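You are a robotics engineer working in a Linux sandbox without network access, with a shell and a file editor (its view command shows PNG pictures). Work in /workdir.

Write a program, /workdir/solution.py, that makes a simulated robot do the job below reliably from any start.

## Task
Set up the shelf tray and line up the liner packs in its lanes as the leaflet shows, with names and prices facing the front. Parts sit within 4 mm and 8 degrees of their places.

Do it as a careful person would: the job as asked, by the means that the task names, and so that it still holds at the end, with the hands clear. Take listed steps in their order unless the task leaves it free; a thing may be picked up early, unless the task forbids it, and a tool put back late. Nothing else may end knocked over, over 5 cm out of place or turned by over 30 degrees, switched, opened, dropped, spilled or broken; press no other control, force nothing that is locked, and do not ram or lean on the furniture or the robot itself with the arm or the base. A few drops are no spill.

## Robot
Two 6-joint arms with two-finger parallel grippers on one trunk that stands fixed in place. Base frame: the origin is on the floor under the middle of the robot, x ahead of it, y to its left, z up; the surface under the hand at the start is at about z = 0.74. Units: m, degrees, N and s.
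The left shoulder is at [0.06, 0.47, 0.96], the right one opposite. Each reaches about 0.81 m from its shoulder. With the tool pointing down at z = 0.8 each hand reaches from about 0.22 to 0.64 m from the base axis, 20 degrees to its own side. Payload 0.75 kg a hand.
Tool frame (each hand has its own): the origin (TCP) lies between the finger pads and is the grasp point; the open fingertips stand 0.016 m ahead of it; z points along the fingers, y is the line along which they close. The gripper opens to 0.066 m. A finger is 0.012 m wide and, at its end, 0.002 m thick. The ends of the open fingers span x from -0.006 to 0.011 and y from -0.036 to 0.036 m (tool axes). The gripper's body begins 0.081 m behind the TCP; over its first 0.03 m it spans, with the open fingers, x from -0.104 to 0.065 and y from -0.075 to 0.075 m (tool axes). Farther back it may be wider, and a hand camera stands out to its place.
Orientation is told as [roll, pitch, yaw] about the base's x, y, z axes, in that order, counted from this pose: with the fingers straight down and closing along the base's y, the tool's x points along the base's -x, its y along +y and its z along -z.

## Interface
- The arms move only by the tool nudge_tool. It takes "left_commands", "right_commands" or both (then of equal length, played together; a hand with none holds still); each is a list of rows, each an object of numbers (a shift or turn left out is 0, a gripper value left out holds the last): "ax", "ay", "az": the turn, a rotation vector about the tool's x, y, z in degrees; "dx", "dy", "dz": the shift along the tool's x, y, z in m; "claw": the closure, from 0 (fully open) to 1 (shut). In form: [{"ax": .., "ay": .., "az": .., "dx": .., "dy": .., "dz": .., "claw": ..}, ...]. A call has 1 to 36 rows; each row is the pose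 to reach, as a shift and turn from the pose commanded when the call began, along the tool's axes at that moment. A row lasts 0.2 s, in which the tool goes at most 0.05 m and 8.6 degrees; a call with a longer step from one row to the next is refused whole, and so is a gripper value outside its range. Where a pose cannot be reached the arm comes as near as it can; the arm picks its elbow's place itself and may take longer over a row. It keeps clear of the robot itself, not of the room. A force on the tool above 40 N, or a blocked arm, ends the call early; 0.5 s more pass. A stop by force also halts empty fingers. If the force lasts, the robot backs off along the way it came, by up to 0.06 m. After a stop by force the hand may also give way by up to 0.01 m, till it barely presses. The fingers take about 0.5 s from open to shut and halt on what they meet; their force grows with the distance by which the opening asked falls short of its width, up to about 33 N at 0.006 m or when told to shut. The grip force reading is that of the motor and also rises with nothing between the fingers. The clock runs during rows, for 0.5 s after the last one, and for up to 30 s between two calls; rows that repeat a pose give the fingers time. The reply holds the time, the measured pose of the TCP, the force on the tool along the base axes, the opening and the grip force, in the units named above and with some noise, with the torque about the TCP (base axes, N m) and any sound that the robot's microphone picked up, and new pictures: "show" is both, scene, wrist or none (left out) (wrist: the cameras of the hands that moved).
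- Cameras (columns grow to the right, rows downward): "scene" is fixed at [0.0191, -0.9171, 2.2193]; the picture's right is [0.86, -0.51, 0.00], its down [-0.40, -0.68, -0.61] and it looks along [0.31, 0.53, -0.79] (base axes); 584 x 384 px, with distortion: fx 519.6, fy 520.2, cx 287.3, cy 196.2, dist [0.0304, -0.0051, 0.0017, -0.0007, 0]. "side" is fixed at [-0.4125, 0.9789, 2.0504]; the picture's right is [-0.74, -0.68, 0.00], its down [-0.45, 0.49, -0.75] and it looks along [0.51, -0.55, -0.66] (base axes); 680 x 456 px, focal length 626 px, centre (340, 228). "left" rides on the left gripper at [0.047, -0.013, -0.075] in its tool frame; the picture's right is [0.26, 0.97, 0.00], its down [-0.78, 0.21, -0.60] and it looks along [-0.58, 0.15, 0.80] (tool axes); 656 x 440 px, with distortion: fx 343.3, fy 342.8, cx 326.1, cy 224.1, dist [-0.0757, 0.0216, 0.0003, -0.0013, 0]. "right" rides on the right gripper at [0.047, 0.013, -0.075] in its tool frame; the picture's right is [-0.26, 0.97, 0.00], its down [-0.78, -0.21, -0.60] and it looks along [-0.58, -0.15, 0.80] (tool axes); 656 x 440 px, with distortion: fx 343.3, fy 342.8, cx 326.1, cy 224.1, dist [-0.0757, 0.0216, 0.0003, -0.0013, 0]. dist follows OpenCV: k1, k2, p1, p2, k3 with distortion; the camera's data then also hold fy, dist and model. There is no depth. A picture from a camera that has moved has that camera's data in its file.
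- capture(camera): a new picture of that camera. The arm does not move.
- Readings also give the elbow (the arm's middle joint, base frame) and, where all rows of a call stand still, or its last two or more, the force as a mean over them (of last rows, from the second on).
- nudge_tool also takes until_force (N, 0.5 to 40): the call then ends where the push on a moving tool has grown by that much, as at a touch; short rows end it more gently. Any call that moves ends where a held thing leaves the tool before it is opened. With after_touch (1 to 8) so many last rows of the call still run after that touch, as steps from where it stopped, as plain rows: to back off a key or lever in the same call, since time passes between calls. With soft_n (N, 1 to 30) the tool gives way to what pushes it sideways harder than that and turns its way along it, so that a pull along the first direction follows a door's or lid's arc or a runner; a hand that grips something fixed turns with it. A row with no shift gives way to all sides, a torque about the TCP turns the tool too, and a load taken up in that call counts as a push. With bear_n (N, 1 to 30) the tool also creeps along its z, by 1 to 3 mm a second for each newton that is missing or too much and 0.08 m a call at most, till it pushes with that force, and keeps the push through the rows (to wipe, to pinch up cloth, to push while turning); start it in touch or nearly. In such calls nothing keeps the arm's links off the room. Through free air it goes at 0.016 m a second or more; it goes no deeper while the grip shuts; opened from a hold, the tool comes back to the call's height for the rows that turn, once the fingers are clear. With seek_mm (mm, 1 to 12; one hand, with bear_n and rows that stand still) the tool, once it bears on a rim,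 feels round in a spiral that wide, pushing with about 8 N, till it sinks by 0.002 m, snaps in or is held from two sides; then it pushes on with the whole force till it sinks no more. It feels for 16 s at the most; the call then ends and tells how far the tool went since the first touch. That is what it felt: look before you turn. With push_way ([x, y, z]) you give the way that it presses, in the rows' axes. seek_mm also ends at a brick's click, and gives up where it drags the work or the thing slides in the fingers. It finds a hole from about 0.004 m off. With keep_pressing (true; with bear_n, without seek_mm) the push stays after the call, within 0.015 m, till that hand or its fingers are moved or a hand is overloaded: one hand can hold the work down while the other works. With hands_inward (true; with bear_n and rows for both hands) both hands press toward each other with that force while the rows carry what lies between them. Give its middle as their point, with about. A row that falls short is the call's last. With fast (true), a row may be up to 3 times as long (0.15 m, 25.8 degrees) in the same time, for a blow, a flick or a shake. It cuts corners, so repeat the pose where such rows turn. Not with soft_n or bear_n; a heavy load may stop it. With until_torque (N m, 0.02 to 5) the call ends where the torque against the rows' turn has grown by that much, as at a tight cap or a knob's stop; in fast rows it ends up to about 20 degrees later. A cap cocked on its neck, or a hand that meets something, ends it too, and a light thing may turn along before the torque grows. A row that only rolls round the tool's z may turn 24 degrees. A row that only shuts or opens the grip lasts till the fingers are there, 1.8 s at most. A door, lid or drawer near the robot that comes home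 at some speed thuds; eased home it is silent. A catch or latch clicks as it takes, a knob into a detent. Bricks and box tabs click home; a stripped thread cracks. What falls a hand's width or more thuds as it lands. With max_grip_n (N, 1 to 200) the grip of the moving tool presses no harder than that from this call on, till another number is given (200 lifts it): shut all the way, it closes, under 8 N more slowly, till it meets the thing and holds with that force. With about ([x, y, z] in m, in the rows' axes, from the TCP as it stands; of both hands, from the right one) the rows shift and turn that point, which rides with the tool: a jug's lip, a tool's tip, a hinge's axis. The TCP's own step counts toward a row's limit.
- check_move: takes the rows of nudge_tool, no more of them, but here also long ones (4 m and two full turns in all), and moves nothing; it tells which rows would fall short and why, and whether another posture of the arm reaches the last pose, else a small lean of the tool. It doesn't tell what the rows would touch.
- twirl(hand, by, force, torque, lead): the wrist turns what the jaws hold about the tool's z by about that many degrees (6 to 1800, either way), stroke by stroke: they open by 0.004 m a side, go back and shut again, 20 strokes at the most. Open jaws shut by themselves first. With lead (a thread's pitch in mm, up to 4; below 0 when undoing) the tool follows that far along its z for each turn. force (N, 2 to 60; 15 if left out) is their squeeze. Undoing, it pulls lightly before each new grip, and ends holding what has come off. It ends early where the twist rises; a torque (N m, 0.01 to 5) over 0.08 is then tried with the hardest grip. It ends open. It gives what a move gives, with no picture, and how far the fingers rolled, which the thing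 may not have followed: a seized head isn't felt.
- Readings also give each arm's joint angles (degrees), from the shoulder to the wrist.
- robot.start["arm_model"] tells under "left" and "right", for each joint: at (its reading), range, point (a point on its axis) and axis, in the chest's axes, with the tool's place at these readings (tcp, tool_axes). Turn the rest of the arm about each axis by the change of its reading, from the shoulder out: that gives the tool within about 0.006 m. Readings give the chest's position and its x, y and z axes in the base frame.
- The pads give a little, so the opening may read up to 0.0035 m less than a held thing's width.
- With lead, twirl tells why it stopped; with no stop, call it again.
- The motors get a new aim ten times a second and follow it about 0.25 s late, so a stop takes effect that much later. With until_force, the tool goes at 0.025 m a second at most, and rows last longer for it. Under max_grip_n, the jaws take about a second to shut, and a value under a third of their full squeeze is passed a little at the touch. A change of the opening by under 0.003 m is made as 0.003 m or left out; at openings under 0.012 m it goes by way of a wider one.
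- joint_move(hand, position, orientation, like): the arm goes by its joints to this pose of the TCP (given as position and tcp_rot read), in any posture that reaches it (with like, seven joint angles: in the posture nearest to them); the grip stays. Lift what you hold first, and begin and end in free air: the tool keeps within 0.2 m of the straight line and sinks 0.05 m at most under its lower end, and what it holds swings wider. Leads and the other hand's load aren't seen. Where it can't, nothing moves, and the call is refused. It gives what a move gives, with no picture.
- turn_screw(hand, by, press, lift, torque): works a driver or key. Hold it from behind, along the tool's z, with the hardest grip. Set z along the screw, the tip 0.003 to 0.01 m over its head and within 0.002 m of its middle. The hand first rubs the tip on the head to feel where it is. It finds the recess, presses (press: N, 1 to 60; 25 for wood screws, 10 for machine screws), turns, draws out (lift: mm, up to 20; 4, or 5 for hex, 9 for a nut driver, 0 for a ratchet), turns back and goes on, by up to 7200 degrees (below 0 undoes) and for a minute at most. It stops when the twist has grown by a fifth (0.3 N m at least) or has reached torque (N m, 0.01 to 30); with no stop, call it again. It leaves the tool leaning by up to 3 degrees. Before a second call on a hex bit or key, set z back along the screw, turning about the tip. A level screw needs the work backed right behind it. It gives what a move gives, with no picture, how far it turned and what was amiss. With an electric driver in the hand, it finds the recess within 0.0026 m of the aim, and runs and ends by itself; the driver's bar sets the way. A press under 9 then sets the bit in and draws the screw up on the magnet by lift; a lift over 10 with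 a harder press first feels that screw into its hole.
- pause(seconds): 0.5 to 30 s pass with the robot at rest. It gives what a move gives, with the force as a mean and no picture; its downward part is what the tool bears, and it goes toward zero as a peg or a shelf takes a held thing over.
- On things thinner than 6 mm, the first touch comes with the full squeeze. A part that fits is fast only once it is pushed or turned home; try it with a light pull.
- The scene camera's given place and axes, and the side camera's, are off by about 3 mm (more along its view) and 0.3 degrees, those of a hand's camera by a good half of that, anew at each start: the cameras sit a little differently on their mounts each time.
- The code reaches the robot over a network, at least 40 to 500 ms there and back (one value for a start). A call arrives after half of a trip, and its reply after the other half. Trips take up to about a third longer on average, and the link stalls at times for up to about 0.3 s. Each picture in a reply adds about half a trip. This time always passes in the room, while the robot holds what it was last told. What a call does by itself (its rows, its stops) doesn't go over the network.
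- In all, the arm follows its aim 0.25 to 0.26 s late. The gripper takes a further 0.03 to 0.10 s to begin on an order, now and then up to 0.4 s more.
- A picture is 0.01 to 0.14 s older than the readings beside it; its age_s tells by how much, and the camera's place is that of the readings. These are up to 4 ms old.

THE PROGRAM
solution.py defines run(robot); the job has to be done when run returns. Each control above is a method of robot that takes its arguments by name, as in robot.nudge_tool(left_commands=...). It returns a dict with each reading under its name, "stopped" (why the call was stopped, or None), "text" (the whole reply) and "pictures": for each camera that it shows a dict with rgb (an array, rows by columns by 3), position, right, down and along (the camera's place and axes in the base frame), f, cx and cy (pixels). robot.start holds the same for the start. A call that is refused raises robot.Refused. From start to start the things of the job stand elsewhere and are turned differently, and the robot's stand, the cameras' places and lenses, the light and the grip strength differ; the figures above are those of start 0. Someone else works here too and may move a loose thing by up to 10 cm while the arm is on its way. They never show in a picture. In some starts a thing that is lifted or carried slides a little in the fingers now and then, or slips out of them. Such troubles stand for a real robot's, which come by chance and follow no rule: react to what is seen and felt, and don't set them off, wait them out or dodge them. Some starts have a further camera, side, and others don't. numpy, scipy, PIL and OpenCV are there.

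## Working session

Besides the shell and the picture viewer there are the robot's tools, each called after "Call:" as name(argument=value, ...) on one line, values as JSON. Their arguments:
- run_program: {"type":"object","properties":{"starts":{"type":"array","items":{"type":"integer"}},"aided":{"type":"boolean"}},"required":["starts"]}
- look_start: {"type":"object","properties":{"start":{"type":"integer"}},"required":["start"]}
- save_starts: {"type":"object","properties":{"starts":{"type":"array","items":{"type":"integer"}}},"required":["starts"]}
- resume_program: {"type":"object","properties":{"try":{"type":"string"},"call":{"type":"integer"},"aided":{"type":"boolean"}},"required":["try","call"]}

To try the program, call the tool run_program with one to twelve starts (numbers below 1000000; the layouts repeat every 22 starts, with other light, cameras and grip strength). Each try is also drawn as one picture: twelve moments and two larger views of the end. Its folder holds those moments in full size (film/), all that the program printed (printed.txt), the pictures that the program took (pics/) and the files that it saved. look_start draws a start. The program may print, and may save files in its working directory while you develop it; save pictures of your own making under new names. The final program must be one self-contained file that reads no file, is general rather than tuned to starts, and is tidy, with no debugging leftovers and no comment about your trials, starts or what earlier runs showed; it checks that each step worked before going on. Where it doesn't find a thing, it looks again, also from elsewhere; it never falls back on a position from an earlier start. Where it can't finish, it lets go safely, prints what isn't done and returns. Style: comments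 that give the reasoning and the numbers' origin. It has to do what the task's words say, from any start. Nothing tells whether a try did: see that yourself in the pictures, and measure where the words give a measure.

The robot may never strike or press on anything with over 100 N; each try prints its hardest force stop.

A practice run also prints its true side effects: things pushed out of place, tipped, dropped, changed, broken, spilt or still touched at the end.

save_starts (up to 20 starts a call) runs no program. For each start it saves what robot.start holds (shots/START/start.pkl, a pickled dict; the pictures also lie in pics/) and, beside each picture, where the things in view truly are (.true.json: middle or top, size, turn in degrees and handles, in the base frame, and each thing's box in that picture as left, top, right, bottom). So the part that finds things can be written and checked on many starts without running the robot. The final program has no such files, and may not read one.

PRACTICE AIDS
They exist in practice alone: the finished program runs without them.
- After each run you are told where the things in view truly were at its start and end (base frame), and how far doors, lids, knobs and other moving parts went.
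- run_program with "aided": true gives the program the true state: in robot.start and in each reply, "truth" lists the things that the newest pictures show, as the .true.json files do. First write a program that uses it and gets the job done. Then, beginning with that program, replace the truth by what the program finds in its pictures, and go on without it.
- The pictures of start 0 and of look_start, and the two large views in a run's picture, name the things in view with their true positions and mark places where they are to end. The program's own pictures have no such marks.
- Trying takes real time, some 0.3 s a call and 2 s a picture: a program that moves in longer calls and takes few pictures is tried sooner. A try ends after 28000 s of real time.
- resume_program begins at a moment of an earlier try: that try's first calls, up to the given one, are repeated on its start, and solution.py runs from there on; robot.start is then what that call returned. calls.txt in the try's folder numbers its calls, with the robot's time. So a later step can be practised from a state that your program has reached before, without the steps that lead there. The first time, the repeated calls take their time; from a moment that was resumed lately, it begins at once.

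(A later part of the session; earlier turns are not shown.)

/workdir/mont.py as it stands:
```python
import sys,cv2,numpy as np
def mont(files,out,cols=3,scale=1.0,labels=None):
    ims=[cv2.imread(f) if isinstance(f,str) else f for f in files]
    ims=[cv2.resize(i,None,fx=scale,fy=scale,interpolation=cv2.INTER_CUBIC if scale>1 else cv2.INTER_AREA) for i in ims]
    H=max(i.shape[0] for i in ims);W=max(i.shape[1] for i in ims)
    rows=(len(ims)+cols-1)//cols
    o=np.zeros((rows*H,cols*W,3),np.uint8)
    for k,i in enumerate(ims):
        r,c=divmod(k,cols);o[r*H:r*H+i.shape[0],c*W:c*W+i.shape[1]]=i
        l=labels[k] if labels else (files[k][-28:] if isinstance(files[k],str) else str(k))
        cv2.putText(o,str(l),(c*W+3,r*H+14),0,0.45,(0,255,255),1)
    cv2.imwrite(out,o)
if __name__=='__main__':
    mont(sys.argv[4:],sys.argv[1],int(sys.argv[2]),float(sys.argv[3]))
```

View /workdir/v/m.png

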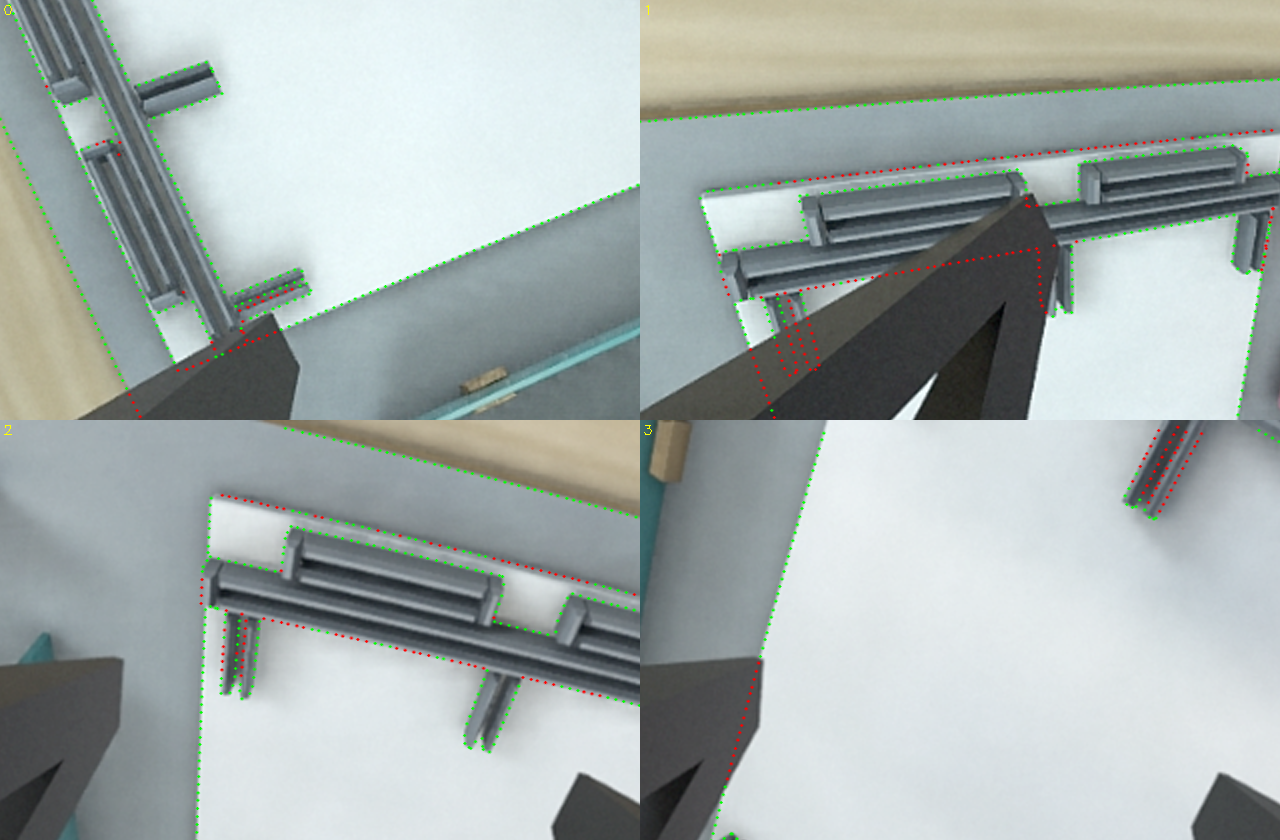

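```bash
cd /workdir && ls -la . src dev runs && wc -l src/* dev/kin.py dev/arm0.py && cat src/a_geo.py src/b_shape.py
```

```text
.:
total 60
drwxr-xr-x  9 agent agent 4096 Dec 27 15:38 .
drwxr-xr-x 22 root  root  4096 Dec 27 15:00 ..
-rw-r--r--  1 agent agent  614 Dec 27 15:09 crop.py
drwxr-xr-x  2 agent agent 4096 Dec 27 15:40 dev
-rw-r--r--  1 agent agent  521 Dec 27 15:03 lst.py
-rw-r--r--  1 agent agent  818 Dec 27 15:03 lst2.py
-rw-r--r--  1 agent agent  785 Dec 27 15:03 mont.py
drwxr-xr-x  2 agent agent 4096 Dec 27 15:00 pics
drwxr-xr-x 11 agent agent 4096 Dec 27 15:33 runs
drwxr-xr-x 22 agent agent 4096 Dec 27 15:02 shots
-rw-r--r--  1 agent agent 7220 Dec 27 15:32 solution.py
drwxr-xr-x  2 agent agent 4096 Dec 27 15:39 src
drwxr-xr-x  3 agent agent 4096 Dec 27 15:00 start0
drwxr-xr-x  2 agent agent 4096 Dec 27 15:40 v

dev:
total 212
drwxr-xr-x 2 agent agent  4096 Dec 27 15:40 .
drwxr-xr-x 9 agent agent  4096 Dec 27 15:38 ..
-rw-r--r-- 1 agent agent  3237 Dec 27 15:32 arm0.py
-rw-r--r-- 1 agent agent  3580 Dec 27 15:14 ba.pkl
-rw-r--r-- 1 agent agent  2995 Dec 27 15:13 ba.py
-rw-r--r-- 1 agent agent  1652 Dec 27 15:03 base.py
-rw-r--r-- 1 agent agent 92921 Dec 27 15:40 cal.pkl
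-rw-r--r-- 1 agent agent  8903 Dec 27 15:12 ef.py
-rw-r--r-- 1 agent agent  1480 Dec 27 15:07 geo.py
-rw-r--r-- 1 agent agent  1750 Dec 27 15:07 kin.py
-rw-r--r-- 1 agent agent  6773 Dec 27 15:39 mounts.pkl
-rw-r--r-- 1 agent agent   659 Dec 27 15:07 t1.py
-rw-r--r-- 1 agent agent   725 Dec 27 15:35 t10.py
-rw-r--r-- 1 agent agent   783 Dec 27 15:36 t11.py
-rw-r--r-- 1 agent agent   744 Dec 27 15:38 t12.py
-rw-r--r-- 1 agent agent  3441 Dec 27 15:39 t13.py
-rw-r--r-- 1 agent agent  2159 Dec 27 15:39 t14.py
-rw-r--r-- 1 agent agent   696 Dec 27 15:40 t15.py
-rw-r--r-- 1 agent agent   654 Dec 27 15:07 t2.py
-rw-r--r-- 1 agent agent   622 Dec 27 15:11 t3.py
-rw-r--r-- 1 agent agent   958 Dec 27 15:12 t4.py
-rw-r--r-- 1 agent agent   374 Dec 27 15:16 t5.py
-rw-r--r-- 1 agent agent  1420 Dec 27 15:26 t6.py
-rw-r--r-- 1 agent agent  1395 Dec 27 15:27 t7.py
-rw-r--r-- 1 agent agent  1805 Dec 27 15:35 t8.py
-rw-r--r-- 1 agent agent   645 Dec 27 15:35 t9.py
-rw-r--r-- 1 agent agent  2735 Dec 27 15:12 traym.py
-rw-r--r-- 1 agent agent  1135 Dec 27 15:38 vz.py

runs:
total 44
drwxr-xr-x 11 agent agent 4096 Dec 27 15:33 .
drwxr-xr-x  9 agent agent 4096 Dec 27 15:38 ..
drwxr-xr-x  4 agent agent 4096 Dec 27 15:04 002_start0
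drwxr-xr-x  4 agent agent 4096 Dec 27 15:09 003_start0
drwxr-xr-x  4 agent agent 4096 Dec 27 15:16 004_start0
drwxr-xr-x  4 agent agent 4096 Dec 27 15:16 004_start3
drwxr-xr-x  4 agent agent 4096 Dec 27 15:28 005_start0
drwxr-xr-x  4 agent agent 4096 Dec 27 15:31 006_start0
drwxr-xr-x  4 agent agent 4096 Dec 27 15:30 006_start5
drwxr-xr-x  4 agent agent 4096 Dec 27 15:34 007_start0
drwxr-xr-x  4 agent agent 4096 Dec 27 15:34 007_start5

src:
total 40
drwxr-xr-x 2 agent agent  4096 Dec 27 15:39 .
drwxr-xr-x 9 agent agent  4096 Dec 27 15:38 ..
-rw-r--r-- 1 agent agent  1328 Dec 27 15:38 a_geo.py
-rw-r--r-- 1 agent agent  4148 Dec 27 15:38 b_shape.py
-rw-r--r-- 1 agent agent 12732 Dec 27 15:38 c_fit.py
-rw-r--r-- 1 agent agent  2254 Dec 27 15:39 d_models.py
   64 src/a_geo.py
   90 src/b_shape.py
  238 src/c_fit.py
   48 src/d_models.py
   37 dev/kin.py
   58 dev/arm0.py
  535 total
import itertools

import cv2
import numpy as np
from scipy.spatial import ConvexHull
from scipy.spatial.transform import Rotation

MM = 0.001
DEG = np.pi / 180
X, Y, Z = np.eye(3)


def turn(axis, degrees):
    return Rotation.from_rotvec(np.asarray(axis, float) * degrees * DEG).as_matrix()


def rotvec(R):
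    return Rotation.from_matrix(R).as_rotvec()


def pose(R=np.eye(3), t=(0, 0, 0)):
    T = np.eye(4)
    T[:3, :3], T[:3, 3] = R, t
    return T


def shift(x=0.0, y=0.0, z=0.0):
    return pose(t=(x, y, z))


def flat(x, y, z, yaw):
    return pose(turn(Z, yaw), (x, y, z))


def inv(T):
    return pose(T[:3, :3].T, -T[:3, :3].T @ T[:3, 3])


def apply(T, points):
    return np.asarray(points) @ T[:3, :3].T + T[:3, 3]


def step(x):
    """The pose for a small shift x[:3] and turn x[3:] (m, rad)."""
    return pose(Rotation.from_rotvec(x[3:]).as_matrix(), x[:3])


def difference(A, B):
    """Shift and turn from A to B, in A's axes."""
    D = inv(A) @ B
    return np.r_[D[:3, 3], rotvec(D[:3, :3])]


def yaw_of(T):
    return np.arctan2(T[1, 0], T[0, 0]) / DEG


def wrap(degrees):
    return (degrees + 180) % 360 - 180


def spread(shift_mm, turn_deg):
    """Standard deviations of a pose; each is one number or one per axis."""
    return np.r_[np.ones(3) * shift_mm * MM, np.ones(3) * turn_deg * DEG]


# ---------------------------------------------------------------- shapes

COLOURS = {
    "white": (185, 195, 205), "rail": (68, 75, 85), "mat": (105, 115, 130), "rim": (105, 85, 55),
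    "table": (150, 132, 100), "teal": (25, 100, 105), "black": (30, 33, 42), "yellow": (165, 135, 20),
    "rose": (200, 75, 120), "plain": (185, 197, 210), "leaflet": (160, 160, 150), "robot": (28, 28, 30),
}
COLOUR_NAMES = list(COLOURS)
LOG_COLOURS = np.log(np.array(list(COLOURS.values()), float) + 10)


def box(x, y, z):
    """Corners of a box from its ranges in mm."""
    return np.array(list(itertools.product(x, y, z)), float) * MM


class Shape:
    """Convex solids, each given by its corners and a colour name."""

    def __init__(self, solids):
        planes, edges = [], []
        for k, (points, _) in enumerate(solids):
            hull = ConvexHull(points)
            planes.append(np.unique(np.round(hull.equations, 7) + 0.0, axis=0))
            for i, neighbours in enumerate(hull.neighbors):
                for corner, j in enumerate(neighbours):
                    n1, n2 = hull.equations[[i, j], :3]
                    if j > i and n1 @ n2 < 1 - 1e-8:
                        a, b = points[np.delete(hull.simplices[i], corner)]
                        edges.append((a, b, n1, n2, k))
        most = max(map(len, planes))
        self.planes = np.array([np.resize(p, (most, 4)) for p in planes], np.float32)
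        self.low = np.array([p.min(0) for p, _ in solids], np.float32)
        self.high = np.array([p.max(0) for p, _ in solids], np.float32)
        self.points = np.concatenate([p for p, _ in solids])
        self.colour = np.array([COLOUR_NAMES.index(c) for _, c in solids])
        self.a, self.b, self.n1, self.n2, self.solid = map(np.array, zip(*edges))

    def cast(self, origin, rays):
        """Distance along each ray to the first solid hit, and that solid's colour."""
        origin, rays = origin.astype(np.float32), rays.astype(np.float32) + 1e-12
        distance, colour = np.full(len(rays), np.inf), np.full(len(rays), -1)
        near, far = 0, np.inf
        for i in range(3):
            t0 = (self.low[:, i] - origin[i]) / rays[:, i, None]
            t1 = (self.high[:, i] - origin[i]) / rays[:, i, None]
            near, far = np.maximum(near, np.minimum(t0, t1)), np.minimum(far, np.maximum(t0, t1))
        r, k = np.nonzero(near <= far)
        slope = (self.planes[k, :, :3] @ rays[r, :, None])[..., 0] + 1e-12
        t = -(self.planes[..., :3] @ origin + self.planes[..., 3])[k] / slope
        enter = np.where(slope < 0, t, -np.inf).max(1, initial=-np.inf)
        hit = np.nonzero((enter < np.where(slope > 0, t, np.inf).min(1, initial=np.inf)) & (enter > 0))[0]
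        hit = hit[np.argsort(-enter[hit])]
        distance[r[hit]], colour[r[hit]] = enter[hit], self.colour[k[hit]]
        return distance, colour

    def clearance(self, points):
        """A lower bound on each point's distance from the shape; negative inside."""
        return (points @ self.planes[..., :3].transpose(0, 2, 1) + self.planes[:, None, :, 3]).max(2).min(0)


class Frame:
    """A pose T in its parent frame, with a shape if it is a thing."""

    def __init__(self, T, parent=None, shape=None):
        self.T, self.parent, self.shape = T, parent, shape

    def world(self):
        return self.T if self.parent is None else self.parent.world() @ self.T

    def within(self, other):
        return self is other or (self.parent is not None and self.parent.within(other))

    def attach(self, parent):
        """Lets the frame ride with another one from here on."""
        T = self.world()
        self.T, self.parent = T if parent is None else inv(parent.world()) @ T, parent


def cast(things, origin, rays):
    distance, colour = np.full(len(rays), np.inf), np.full(len(rays), -1)
    index = colour.copy()
    for i, thing in enumerate(things):
        T = thing.world()
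        d, c = thing.shape.cast(apply(inv(T), origin), rays @ T[:3, :3])
        nearer = d < distance
        distance[nearer], colour[nearer], index[nearer] = d[nearer], c[nearer], i
    return distance, colour, index
```

```bash
cd /workdir && cat src/c_fit.py src/d_models.py
```

```text
# ---------------------------------------------------------------- fitting shapes to pictures

class View:
    """A picture with its lens and the frame of its camera."""

    def __init__(self, picture, frame=None):
        axes = np.array([picture["right"], picture["down"], picture["along"]], float).T
        self.frame = frame or Frame(pose(Rotation.from_matrix(axes).as_matrix(), picture["position"]))
        self.f = np.array([picture["f"], picture.get("fy", picture["f"])], float)
        self.centre = np.array([picture["cx"], picture["cy"]], float)
        self.dist = np.array(picture.get("dist", np.zeros(5)), float)
        self.rgb = cv2.GaussianBlur(np.asarray(picture["rgb"], np.float32), (0, 0), 0.7)
        self.free = np.ones(self.rgb.shape[:2], bool)

    def pixels(self, local):
        depth = np.maximum(local[..., 2], 1e-3)
        x, y = local[..., 0] / depth, local[..., 1] / depth
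        k1, k2, p1, p2, k3 = self.dist
        r2 = np.minimum(x * x + y * y, 2)       # the lens polynomial only holds inside the picture
        radial = 1 + r2 * (k1 + r2 * (k2 + r2 * k3))
        u = x * radial + 2 * p1 * x * y + p2 * (r2 + 2 * x * x)
        v = y * radial + 2 * p2 * x * y + p1 * (r2 + 2 * y * y)
        return np.stack([u, v], -1) * self.f + self.centre

    def project(self, points):
        return self.pixels(apply(inv(self.frame.world()), points))

    def rays(self, uv):
        K = np.array([[self.f[0], 0, self.centre[0]], [0, self.f[1], self.centre[1]], [0, 0, 1]])
        xy = cv2.undistortPoints(np.asarray(uv, float).reshape(-1, 1, 2), K, self.dist).reshape(-1, 2)
        return np.c_[xy, np.ones(len(xy))] @ self.frame.world()[:3, :3].T

    def shows(self, uv, margin=3):
        h, w = self.free.shape
        u, v = uv[..., 0], uv[..., 1]
        inside = (u > margin) & (u < w - 1 - margin) & (v > margin) & (v < h - 1 - margin)
        return inside & self.free[np.clip(v, 0, h - 1).astype(int), np.clip(u, 0, w - 1).astype(int)]

    def hide(self, things, margin):
        """Leaves the pixels of these things out of all measurements."""
        h, w = self.free.shape
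        grid = np.stack(np.meshgrid(np.arange(2, w, 4), np.arange(2, h, 4)), -1)
        hit = cast(things, self.frame.world()[:3, 3], self.rays(grid))[2] >= 0
        hit = cv2.resize(hit.reshape(grid.shape[:2]).astype(np.uint8), (w, h), interpolation=cv2.INTER_NEAREST)
        self.free &= cv2.dilate(hit, np.ones((2 * margin + 1,) * 2)) == 0

    def sample(self, uv, image=None):
        uv = uv.astype(np.float32)
        image = self.rgb if image is None else image
        return cv2.remap(image, uv[..., 0], uv[..., 1], cv2.INTER_LINEAR, borderMode=cv2.BORDER_REPLICATE)


class Outline:
    """Points on the visible outlines of some things, with the change of colour expected across them."""

    def __init__(self, view, things, scene, spacing=4):
        self.view, self.things = view, things
        camera = view.frame.world()
        found = [self.silhouette(i, spacing) for i in range(len(things))]
        self.thing, self.local, along, outward, own = (np.concatenate(column) for column in zip(*found))
        self.normal, self.contrast = np.zeros((0, 2)), np.zeros((0, 3))
        if not len(own):
            return
        points = self.points()
        uv = view.project(points)
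        tangent = view.project(points + 1e-4 * along) - uv
        normal = tangent[:, ::-1] * (1, -1) / (np.linalg.norm(tangent, axis=1)[:, None] + 1e-12)
        normal *= np.sign(((view.project(points + 1e-4 * outward) - uv) * normal).sum(1))[:, None]
        depth = apply(inv(camera), points)[:, 2]
        # One ray just inside the outline tells that it is visible, two outside what lies behind it.
        rays = view.rays(np.concatenate([uv + k * normal for k in (-0.3, 1.0, 2.5)]))
        distance, colour, _ = (a.reshape(3, -1) for a in cast(scene, camera[:3, 3], rays))
        contrast = LOG_COLOURS[colour[1]] - LOG_COLOURS[own]
        keep = ((colour[0] == own) & (np.abs(distance[0] - depth) < 0.01 + 0.03 * depth)
                & (colour[1] >= 0) & (colour[1] == colour[2]) & (distance[1] > depth - 0.006)
                & (np.linalg.norm(contrast, axis=1) > 0.3) & (own != COLOUR_NAMES.index("rim")))
        self.thing, self.local = self.thing[keep], self.local[keep]
        self.normal, self.contrast = normal[keep], contrast[keep]

    def silhouette(self, i, spacing):
        shape, T = self.things[i].shape, self.things[i].world()
        to_camera = inv(self.view.frame.world()) @ T
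        sight = inv(to_camera)[:3, 3] - shape.a
        edges = np.nonzero(((sight * shape.n1).sum(1) > 0) != ((sight * shape.n2).sum(1) > 0))[0]
        run = shape.b - shape.a
        counts = (np.linalg.norm(run[edges], axis=1) / (0.7 * MM)).astype(int) + 1
        e = np.repeat(edges, counts)
        n = np.repeat(counts, counts)
        along = (np.arange(len(e)) - np.repeat(np.cumsum(counts) - counts, counts) + 0.5) / n
        local = shape.a[e] + along[:, None] * run[e]
        seen = apply(to_camera, local)
        uv = self.view.pixels(seen)
        length = np.linalg.norm(self.view.pixels(apply(to_camera, local + run[e] / n[:, None])) - uv, axis=1)
        length = np.minimum(length, spacing) * (self.view.shows(uv) & (seen[:, 2] > 0.02))
        pick = np.nonzero(np.diff(np.cumsum(length) // spacing, prepend=0))[0]
        e = e[pick]
        along = run[e] / np.linalg.norm(run[e], axis=1)[:, None]
        return (np.full(len(e), i), local[pick], along @ T[:3, :3].T,
                (shape.n1[e] + shape.n2[e]) @ T[:3, :3].T, shape.colour[shape.solid[e]])

    def points(self):
        T = np.array([thing.world() for thing in self.things])[self.thing]
        return np.einsum("nij,nj->ni", T[:, :3, :3], self.local) + T[:, :3, 3]

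    def linearise(self, frames):
        """The points' pixels, and their change with a small step of each frame (n, 2, 6 a frame)."""
        points = self.points()
        uv = self.view.project(points)
        by_point = np.stack([(self.view.project(points + 1e-6 * e) - uv) / 1e-6 for e in np.eye(3)], -1)
        columns = []
        for frame in frames:
            T = frame.world()
            moves = np.array([t.within(frame) for t in self.things], float)[self.thing] - self.view.frame.within(frame)
            by_turn = np.cross((points - T[:3, 3])[:, None], by_point)
            columns += [by @ T[:3, :3] * moves[:, None, None] for by in (by_point, by_turn)]
        return uv, np.concatenate(columns, -1)

    def measure(self, reach):
        """Finds the edge that goes with each point, up to reach pixels off, and how clear it is (0 to 1)."""
        uv = self.view.project(self.points())
        offsets = np.arange(-reach - 1, reach + 1.01, 0.5)
        line = uv[:, None] + offsets[:, None] * self.normal[:, None]
        rgb = self.view.sample(line)
        size = np.linalg.norm(self.contrast, axis=1)
        way = (self.contrast / size[:, None])[:, None]
        # The ratio of colours picks the edge in any light; their difference places it without bias.
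        ratio = (np.log((rgb[:, 4:] + 10) / (rgb[:, :-4] + 10)) * way).sum(2) * self.view.shows(line[:, 2:-2], 1)
        slope = ((rgb[:, 4:] - rgb[:, :-4]) * way).sum(2)
        offsets, rows = offsets[2:-2], np.arange(len(uv))
        j = (ratio * np.exp(-0.5 * (offsets / reach) ** 2)).argmax(1)
        for _ in range(2):
            j = np.clip(j, 1, len(offsets) - 2)
            j = j - 1 + np.argmax([slope[rows, j + k] for k in (-1, 0, 1)], 0)
        peak = (j > 0) & (j < len(offsets) - 1)
        j = np.clip(j, 1, len(offsets) - 2)
        a, b, c = (slope[rows, j + k] for k in (-1, 0, 1))
        offset = offsets[j] + 0.5 * np.clip(0.5 * (a - c) / np.minimum(a - 2 * b + c, -1e-6), -1, 1)
        self.edge = uv + offset[:, None] * self.normal
        self.clarity = np.clip(ratio[rows, j] / (0.25 * size), 0, 1) * peak * (ratio[rows, j] > 0.05)

    def misfit(self):
        return ((self.view.project(self.points()) - self.edge) * self.normal).sum(1)


class Fit:
    """Moves the free frames ({frame: spread}) so that the outlines of things lie on the pictures' edges.

    With search, random poses from the whole spread are scored first, on ever sharper pictures.
    """

    def __init__(self, views, things, scene, free, search=False, reaches=(6, 4, 2.5, 2)):
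        self.views, self.things, self.scene = views, list(things), scene
        self.frames = list(free)
        self.prior = [frame.T for frame in self.frames]
        self.sigma = np.concatenate(list(free.values())) + 1e-9
        self.covariance = np.diag(self.sigma ** 2)
        self.trace()
        if search and self.outlines:
            self.search()
            self.trace()
        for k, reach in enumerate(reaches):
            if k == 2:
                self.trace()
            self.refine(reach)

    def trace(self):
        outlines = [Outline(view, self.things, self.scene) for view in self.views]
        self.outlines = [o for o in outlines if len(o.thing) > 3]

    def moved(self):
        return np.concatenate([difference(T, frame.T) for T, frame in zip(self.prior, self.frames)])

    def move(self, x):
        for k, frame in enumerate(self.frames):
            frame.T = frame.T @ step(x[6 * k:6 * k + 6])

    def search(self):
        random = np.random.default_rng(0)
        parts = []
        for o in self.outlines:
            uv, J = o.linearise(self.frames)
            k = np.unique(np.linspace(0, len(uv) - 1, 250).astype(int))
            way = o.contrast[k] / (o.contrast[k] ** 2).sum(1)[:, None]
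            weights = np.c_[way * o.normal[k, :1], way * o.normal[k, 1:]].astype(np.float32)
            parts.append((o.view, uv[k], J[k] * self.sigma, weights))
        scatter = max(np.sqrt(np.mean(J ** 2) * len(self.sigma)) for _, _, J, _ in parts)
        blur = np.clip(scatter / 4, 1.5, 6)
        poses = random.normal(size=(3000 if scatter > 10 else 800, len(self.sigma)))
        poses[0] = 0
        for _ in range(8):
            score = -0.5 * (poses ** 2).sum(1)
            for view, uv, J, weights in parts:
                image = cv2.GaussianBlur(np.log(view.rgb + 10), (0, 0), blur)
                gradient = np.dstack([cv2.Sobel(image, -1, 1, 0), cv2.Sobel(image, -1, 0, 1)]) * view.free[..., None]
                gradient[[0, -1]] = gradient[:, [0, -1]] = 0
                h, w = view.free.shape
                u = np.clip(uv[:, 0] + poses @ J[:, 0].T + 0.5, 0, w - 1).astype(int)
                v = np.clip(uv[:, 1] + poses @ J[:, 1].T + 0.5, 0, h - 1).astype(int)
                # Sobel's gain is 8; a blurred edge of the expected contrast has the slope 0.4 / blur.
                match = np.einsum("pnc,nc->pn", gradient[v, u], weights) * (blur / 3.2)
                score += np.clip(match, -0.15, 0.6).sum(1)
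            best = poses[np.argsort(-score)[:30]]
            # New poses lie round the best ones, scattered as these differ among themselves.
            a, b, c = (best[random.integers(n, size=600)] for n in (15, 30, 30))
            poses = np.r_[best, a + 0.5 * (b - c) + random.normal(size=a.shape) * 0.3 * blur / max(scatter, 4)]
            blur = max(blur * 0.78, 1.3)
        self.move(best[0] * self.sigma)

    def refine(self, reach):
        for o in self.outlines:
            o.measure(reach)
        for _ in range(4):
            H, g = np.diag(self.sigma ** -2.0), self.moved() / self.sigma ** 2
            for o in self.outlines:
                uv, J = o.linearise(self.frames)
                J, r = np.einsum("ni,nik->nk", o.normal, J), ((uv - o.edge) * o.normal).sum(1)
                # Neighbouring points err alike, so each counts as if it were half the reach off.
                w = o.clarity / (1 + (r / (0.3 * reach)) ** 2) ** 2 / (0.5 * reach) ** 2
                H, g = H + J.T @ (J * w[:, None]), g + J.T @ (w * r)
            self.covariance = np.linalg.inv(H * np.outer(self.sigma, self.sigma)) * np.outer(self.sigma, self.sigma)
            self.move(-self.covariance @ g)

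    def support(self, *things):
        """The share of the things' outline points that lie on an edge, and how many do."""
        index = [i for i, t in enumerate(self.things) if not things or t in things]
        good = [((np.abs(o.misfit()) < 1.2) & (o.clarity > 0.3))[np.isin(o.thing, index)] for o in self.outlines]
        good = np.concatenate(good + [np.zeros(0, bool)])
        return good.sum() / max(len(good), 1), int(good.sum())

    def uncertainty(self, frame):
        k = 6 * self.frames.index(frame)
        return self.covariance[k:k + 6, k:k + 6]

    def undo(self):
        for T, frame in zip(self.prior, self.frames):
            frame.T = T


# ---------------------------------------------------------------- the kit's parts (mm)

def rail(x, y, top, bevel, bevel_height):
    inner = [(a + bevel, b - bevel) for a, b in (sorted(x), sorted(y))]
    return np.r_[box(x, y, (FLOOR, top - bevel_height)), box(*inner, (top,))], "rail"


FLOOR = 5.0                     # the tray's floor above its underside
RAIL_TOP = 18.0
BACK_X, FENCE_X, TICKET_X = 139.2, -121.9, -136.8
LANE = 88.6                     # from divider to divider
DIVIDER_X = (BACK_X + FENCE_X) / 2


def tray_shape():
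    solids = [(box((-145.5, 145.5), (-102, 102), (0, FLOOR)), "white")]
    slots = [(BACK_X, 0, 97.6), (FENCE_X, 0, 97.6), (TICKET_X, LANE / 2, 29.4), (TICKET_X, -LANE / 2, 29.4)]
    for x, y, half in slots:
        solids.append((box((x - 4, x + (10 if y else 4)), (y - half, y + half), (FLOOR, FLOOR + 0.5)), "rail"))
        for s in (-1, 1):
            solids.append(rail((x + 2 * s, x + 5.9 * s), (y - half, y + half), RAIL_TOP, 1.9, 4.2))
            solids.append(rail((x - 6, x + 6), (y + half * s, y + (half + 3.9) * s), RAIL_TOP, 1.9, 4.2))
    for y, x, s in itertools.product((-LANE, 0, LANE), (-114.6, 101.7), (-1, 1)):
        solids.append(rail((x, x + 30.3), (y + 1.8 * s, y + 4.9 * s), 17.1, 1.5, 3.2))
    return Shape(solids)


def plate_shape(length, height, colour):
    """A 3 mm plate along x, with its origin in the middle of its lower edge."""
    return Shape([(box((-length / 2, length / 2), (-1.5, 1.5), (0, height)), colour)])


def finger_shapes(side):
    """The wedge of a finger and its knuckle, from the pad's place (side: +1 or -1 along the tool's y)."""
    wedge = np.r_[box((-1.55, 8.4), (0, 1.8), (16,)),
                  np.array([(-20.75, 5.2, -38), (15.4, 5.2, -38), (19.1, 25.4, -38), (-10, 25.4, -38)]) * MM]
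    knuckle = [box((6, 25), (4, 28), (-64, -45)), np.r_[wedge[4:], box((-28, 16), (7, 32), (-81,))]]
    return [Shape([(p * (1, side, 1), "robot") for p in solids]) for solids in ([wedge], knuckle)]


def camera_mount(side):
    """The nominal place of a hand's camera in the tool frame (side: +1 left, -1 right)."""
    return pose(turn(Z, 165.15 * side) @ turn(Y, 36.62) @ turn(Z, -90), np.array([47.2, -12.45 * side, -75.45]) * MM)


MAT_TOP = 0.748
```

```bash
cd /workdir && cat dev/kin.py dev/arm0.py dev/vz.py dev/t14.py
```

```text
import numpy as np
from scipy.spatial.transform import Rotation as Rot
R0=np.diag([-1.,1.,-1.])
def rpy(r,p,y): return Rot.from_euler('xyz',[r,p,y],degrees=True).as_matrix()@R0
def torpy(R): return Rot.from_matrix(R@R0.T).as_euler('xyz',degrees=True)
def rx(a): a=np.radians(a);c,s=np.cos(a),np.sin(a);return np.array([[1,0,0],[0,c,-s],[0,s,c]])
def ry(a): a=np.radians(a);c,s=np.cos(a),np.sin(a);return np.array([[c,0,s],[0,1,0],[-s,0,c]])
def rz(a): a=np.radians(a);c,s=np.cos(a),np.sin(a);return np.array([[c,-s,0],[s,c,0],[0,0,1]])
SH={'left':np.array([0.06,0.47,0.96]),'right':np.array([0.06,-0.47,0.96])}
SG={'left':np.array([-1,1,1,-1,1,-1]),'right':np.ones(6)}
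L1,A1,L2,L3=0.30594,11.31,0.3,0.1997
RF=ry(-90)@R0
def fk(h,q):
    q=np.array(q,float)
    if len(q)==7:q=np.delete(q,2)
    q=q*SG[h]
    a=np.radians(q[1]+A1)
    e=SH[h]+rz(q[0])@[L1*np.sin(a),0,L1*np.cos(a)]
    F=rz(q[0])@ry(q[1]+q[2]-90)
    w=e+F[:,0]*L2
    R=F@rx(q[3])@ry(q[4])@rx(q[5])@RF
    return w+R[:,2]*L3,R
def ik(h,p,R):
    w=np.array(p)-R[:,2]*L3-SH[h]
    q1=np.degrees(np.arctan2(w[1],w[0])); r=np.hypot(w[0],w[1]); d=np.hypot(r,w[2])
    if d>L1+L2: return None
    b=np.degrees(np.arccos((d*d-L1*L1-L2*L2)/(2*L1*L2)))
    a=np.degrees(np.arctan2(r,w[2])-np.arccos((d*d+L1*L1-L2*L2)/(2*d*L1)))
    q2=a-A1;q3=b+A1
    M=(rz(q1)@ry(q2+q3-90)).T@R@RF.T
    q5=np.degrees(np.arccos(np.clip(M[0,0],-1,1)))
    q4=np.degrees(np.arctan2(M[1,0],-M[2,0])); q6=np.degrees(np.arctan2(M[0,1],M[0,2]))
    return np.array([q1,q2,q3,q4,q5,q6])*SG[h]
def tool(tilt_dir,tilt,yaw=0):
    """tool leaning so that the fingers point towards azimuth tilt_dir"""
    ax=rz(tilt_dir)@np.array([0,-1.,0])
    return Rot.from_rotvec(ax*tilt,degrees=True).as_matrix()@rpy(0,0,yaw)
def play(h,q):
    q=np.array(q)*SG[h]
    fore=np.cos(np.radians(q[1]+q[2]-90))*L2
    F=rz(q[0])@ry(q[1]+q[2]-90); z=fk(h,q*SG[h])[1][:,2]
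    t=np.cross(z,[0,0,-1.])
    g=L1*np.sin(np.radians(q[1]+A1))+0.75*fore+0.07*(z@rz(q[0])[:,0])-0.4
    mid=np.array([0,1.33+3.2*g,0.45,0.5*t@F[:,0],-0.08+0.6*t@(F@rx(q[3]))[:,1],0])*SG[h]
    return mid,np.array([0.16,1.15+1.9*g,0.43,0.17,0.28,0.18])
class Arm:
    def __init__(s,robot,h,log):
        s.r=robot;s.h=h;s.log=log;s.read(robot.start);s.qc=s.q-play(h,s.q)[0];s.bias=np.zeros((2,6))
    def read(s,r):
        s.last=r;s.p=np.array(r[s.h+'_position']);s.R=rpy(*r[s.h+'_tcp_rot']);s.q=ik(s.h,s.p,s.R)
        if s.q is None: s.q=np.delete(r[s.h+'_joint angles'],2)
        s.gap=r[s.h+'_finger_gap']
    def home(s,p,R):
        r=s.r.joint_move(hand=s.h,position=[float(x) for x in p],orientation=[float(x) for x in torpy(R)]);s.read(r);s.qc=ik(s.h,p,R)
    def send(s,qs,claw=None,fast=False,tag='',**kw):
        p,R=fk(s.h,s.qc);rows=[]
        for q in qs:
            p2,R2=fk(s.h,q)
            row=dict(zip(('dx','dy','dz','ax','ay','az'),map(float,np.r_[R.T@(p2-p),Rot.from_matrix(R.T@R2).as_rotvec(degrees=True)])))
            if claw is not None: row['claw']=float(claw)
            rows.append(row)
        if fast: kw['fast']=True
        r=s.r.nudge_tool(**{s.h+'_commands':rows},**kw);s.qc=np.array(qs[-1]);s.read(r);s.log.append((tag,s.h,s.qc.copy(),r))
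        if r['stopped'] or 'reach' in r['text']: print('!!',r['stopped'],s.q);s.qc=s.q.copy()
        return r
    def follow(s,path,learn=True,**kw):
        q=s.q.copy();qc=s.qc.copy();out=[];run=np.zeros(6)
        for k,w in enumerate(path):
            d=w-q;mv=np.abs(d)>[0.04,0.04,0.06,0.15,0.12,0.15];sg=np.sign(d)
            mid,half=play(s.h,w);e=mid-sg*half+np.where(sg>0,s.bias[0],s.bias[1])
            if k==0 and len(path)>1: out.append(np.where(mv,q-e,qc))
            qc=np.where(mv,w-e,qc);run=np.where(mv,np.where(run*d>0,run+d,d),run);q=np.where(mv,w,q);out.append(qc)
        out.append(qc)
        rows=[];prev=s.qc
        for c in out:
            (p0,R0_),(p1,R1)=fk(s.h,prev),fk(s.h,c)
            n=int(max(np.linalg.norm(p1-p0)/0.04,Rot.from_matrix(R0_.T@R1).magnitude()/np.radians(7.5))+1)
            rows+=[prev+(c-prev)*(i+1)/n for i in range(n)];prev=c
        show=kw.pop('show',None)
        while rows:
            part,rows=rows[:36],rows[36:]
            r=s.send(part,**kw,**({'show':show} if show and not rows else {}))
            if r['stopped']: return r
        if learn:
            err=s.q-q
            for j in range(6):
                if abs(run[j])>0.3: s.bias[0 if run[j]>0 else 1,j]+=np.clip(err[j],-.5,.5)*(0.6 if j<3 else 0.3)
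        return r
    def line(s,p,R,step=0.02,**kw):
        p=np.array(p,float);rv=Rot.from_matrix(R@s.R.T).as_rotvec()
        n=int(max(np.linalg.norm(p-s.p)/step,np.linalg.norm(rv)/np.radians(6))+1)
        path=[ik(s.h,s.p+(p-s.p)*u,Rot.from_rotvec(rv*u).as_matrix()@s.R) for u in np.arange(1,n+1)/n]
        r=s.follow(path,**kw)
        print(kw.get('tag',''),'err',np.round((s.p-p)*1000,1),np.round(Rot.from_matrix(s.R@R.T).as_rotvec(degrees=True),1),'dq',np.round(s.q-path[-1],2),'F',r[s.h+'_force'])
        return r
import sys,pickle,time,glob
sys.path[:0]=['/workdir','/workdir/dev']
from mont import mont
for _f in sorted(glob.glob('/workdir/src/[a-z]_*.py')): exec(compile(open(_f).read(),_f,'exec'),globals())
np.set_printoptions(precision=2,suppress=True,linewidth=220)
def draw(view,outl=None,s=1,extra=()):
    im=cv2.resize((255*(np.clip(view.rgb[...,::-1],0,255)/255.)**0.7).astype('uint8'),None,fx=s,fy=s,interpolation=cv2.INTER_CUBIC)
    im[cv2.resize((~view.free).astype('uint8'),None,fx=s,fy=s,interpolation=cv2.INTER_NEAREST)>0,0]=120
    if outl is not None and len(outl.thing):
        m=outl.misfit() if hasattr(outl,'edge') else None
        for i,p in enumerate(view.project(outl.points())):
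            c=(0,255,255) if m is None else ((0,255,0) if abs(m[i])<1.2 and outl.clarity[i]>0.3 else (0,0,255))
            cv2.circle(im,tuple(np.round((p*s+(s-1)/2)*16).astype(int)),14,c,-1,cv2.LINE_AA,4)
    for P in extra:
        for p in view.project(P): cv2.circle(im,tuple(np.round((p*s+(s-1)/2)*16).astype(int)),14,(255,0,255),-1,cv2.LINE_AA,4)
    return im
def mmdeg(x): return np.r_[np.asarray(x)[:3]/MM,np.asarray(x)[3:]/DEG]
from vz import *
import kin
mounts=pickle.load(open('dev/mounts.pkl','rb'))
def scene(truth,y0=0.05):
    tray=Frame(shift(0.55,y0,0.748),None,tray_shape())
    mat=Frame(shift(0.55,y0,0.748),None,Shape([(box((-167.6,169.3),(-429,429),(-.1,0)),'mat'),(box((-167.58,169.28),(-428.98,428.98),(-8,-.2)),'rim')]))
    table=Frame(shift(0.55,y0,0.748),None,Shape([(box((-340,400),(-2000,650),(-40,-8)),'table'),(np.r_[box((180,185),(-200,200),(-8,)),box((260,265),(-200,200),(260,))],'leaflet')]))
    P=[Frame(shift(0.588,y0-y,0.748),None,plate_shape(*a)) for y,a in[(0.16,(245,42,'teal')),(0.21,(245,42,'teal')),(0.26,(245,42,'teal')),(0.3135,(192,70,'black')),(0.37,(192,38,'yellow'))]]
    K=[Frame(flat(*t['centre'][:2],0.748,t['yaw']),None,Shape([(box((-42,42),(-28,28),(0,62)),t['name'].split()[0])])) for t in truth if 'pack' in t['name']]
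    return tray,mat,table,P,K
if __name__=='__main__':
  out={}
  for st in(0,5):
    L=pickle.load(open(f'runs/007_start{st}/log.pkl','rb'))
    truth={tuple(t['centre']):t for l in L for t in l[3].get('truth',[])}.values()
    tray,mat,table,P,K=scene(truth);S=[tray,mat,table]+P+K
    for H in('left','right'):
        rows=[];ims=[]
        for t,h,qc,r in L:
            if t!='cal' or h!=H or h not in r['pictures']: continue
            T0=pose(kin.rpy(*r[h+'_tcp_rot']),r[h+'_position']);wr=Frame(T0@shift(z=-0.1));tool=Frame(shift(z=0.1),wr)
            v=View(r['pictures'][h],Frame(mounts[st,h],tool))
            v.hide([Frame(shift(y=s*r[h+'_finger_gap']/2),tool,sh) for s in(-1,1) for sh in finger_shapes(s)],6)
            t0=time.time();f=Fit([v],[tray,mat]+P[:3],S,{wr:spread(6,2.5)},search=True)
            T=tool.world();rows.append((qc,np.delete(r[h+'_joint angles'],2),T0,T,f.uncertainty(wr),f.support()))
            print(st,h,len(rows),np.round(f.support(),2),(T-T0)[:3,3]/MM,rotvec(T[:3,:3]@T0[:3,:3].T)/DEG,mmdeg(np.sqrt(np.diag(f.uncertainty(wr)))),round(time.time()-t0,2)) if st==0 else print(round(f.support()[0],2),end=' ')
            ims.append(draw(v,f.outlines[0]))
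        out[st,H]=rows
        mont(ims[:12],f'v/c{st}{H}.png',3,0.66)
  pickle.dump(out,open('dev/cal.pkl','wb'))
```

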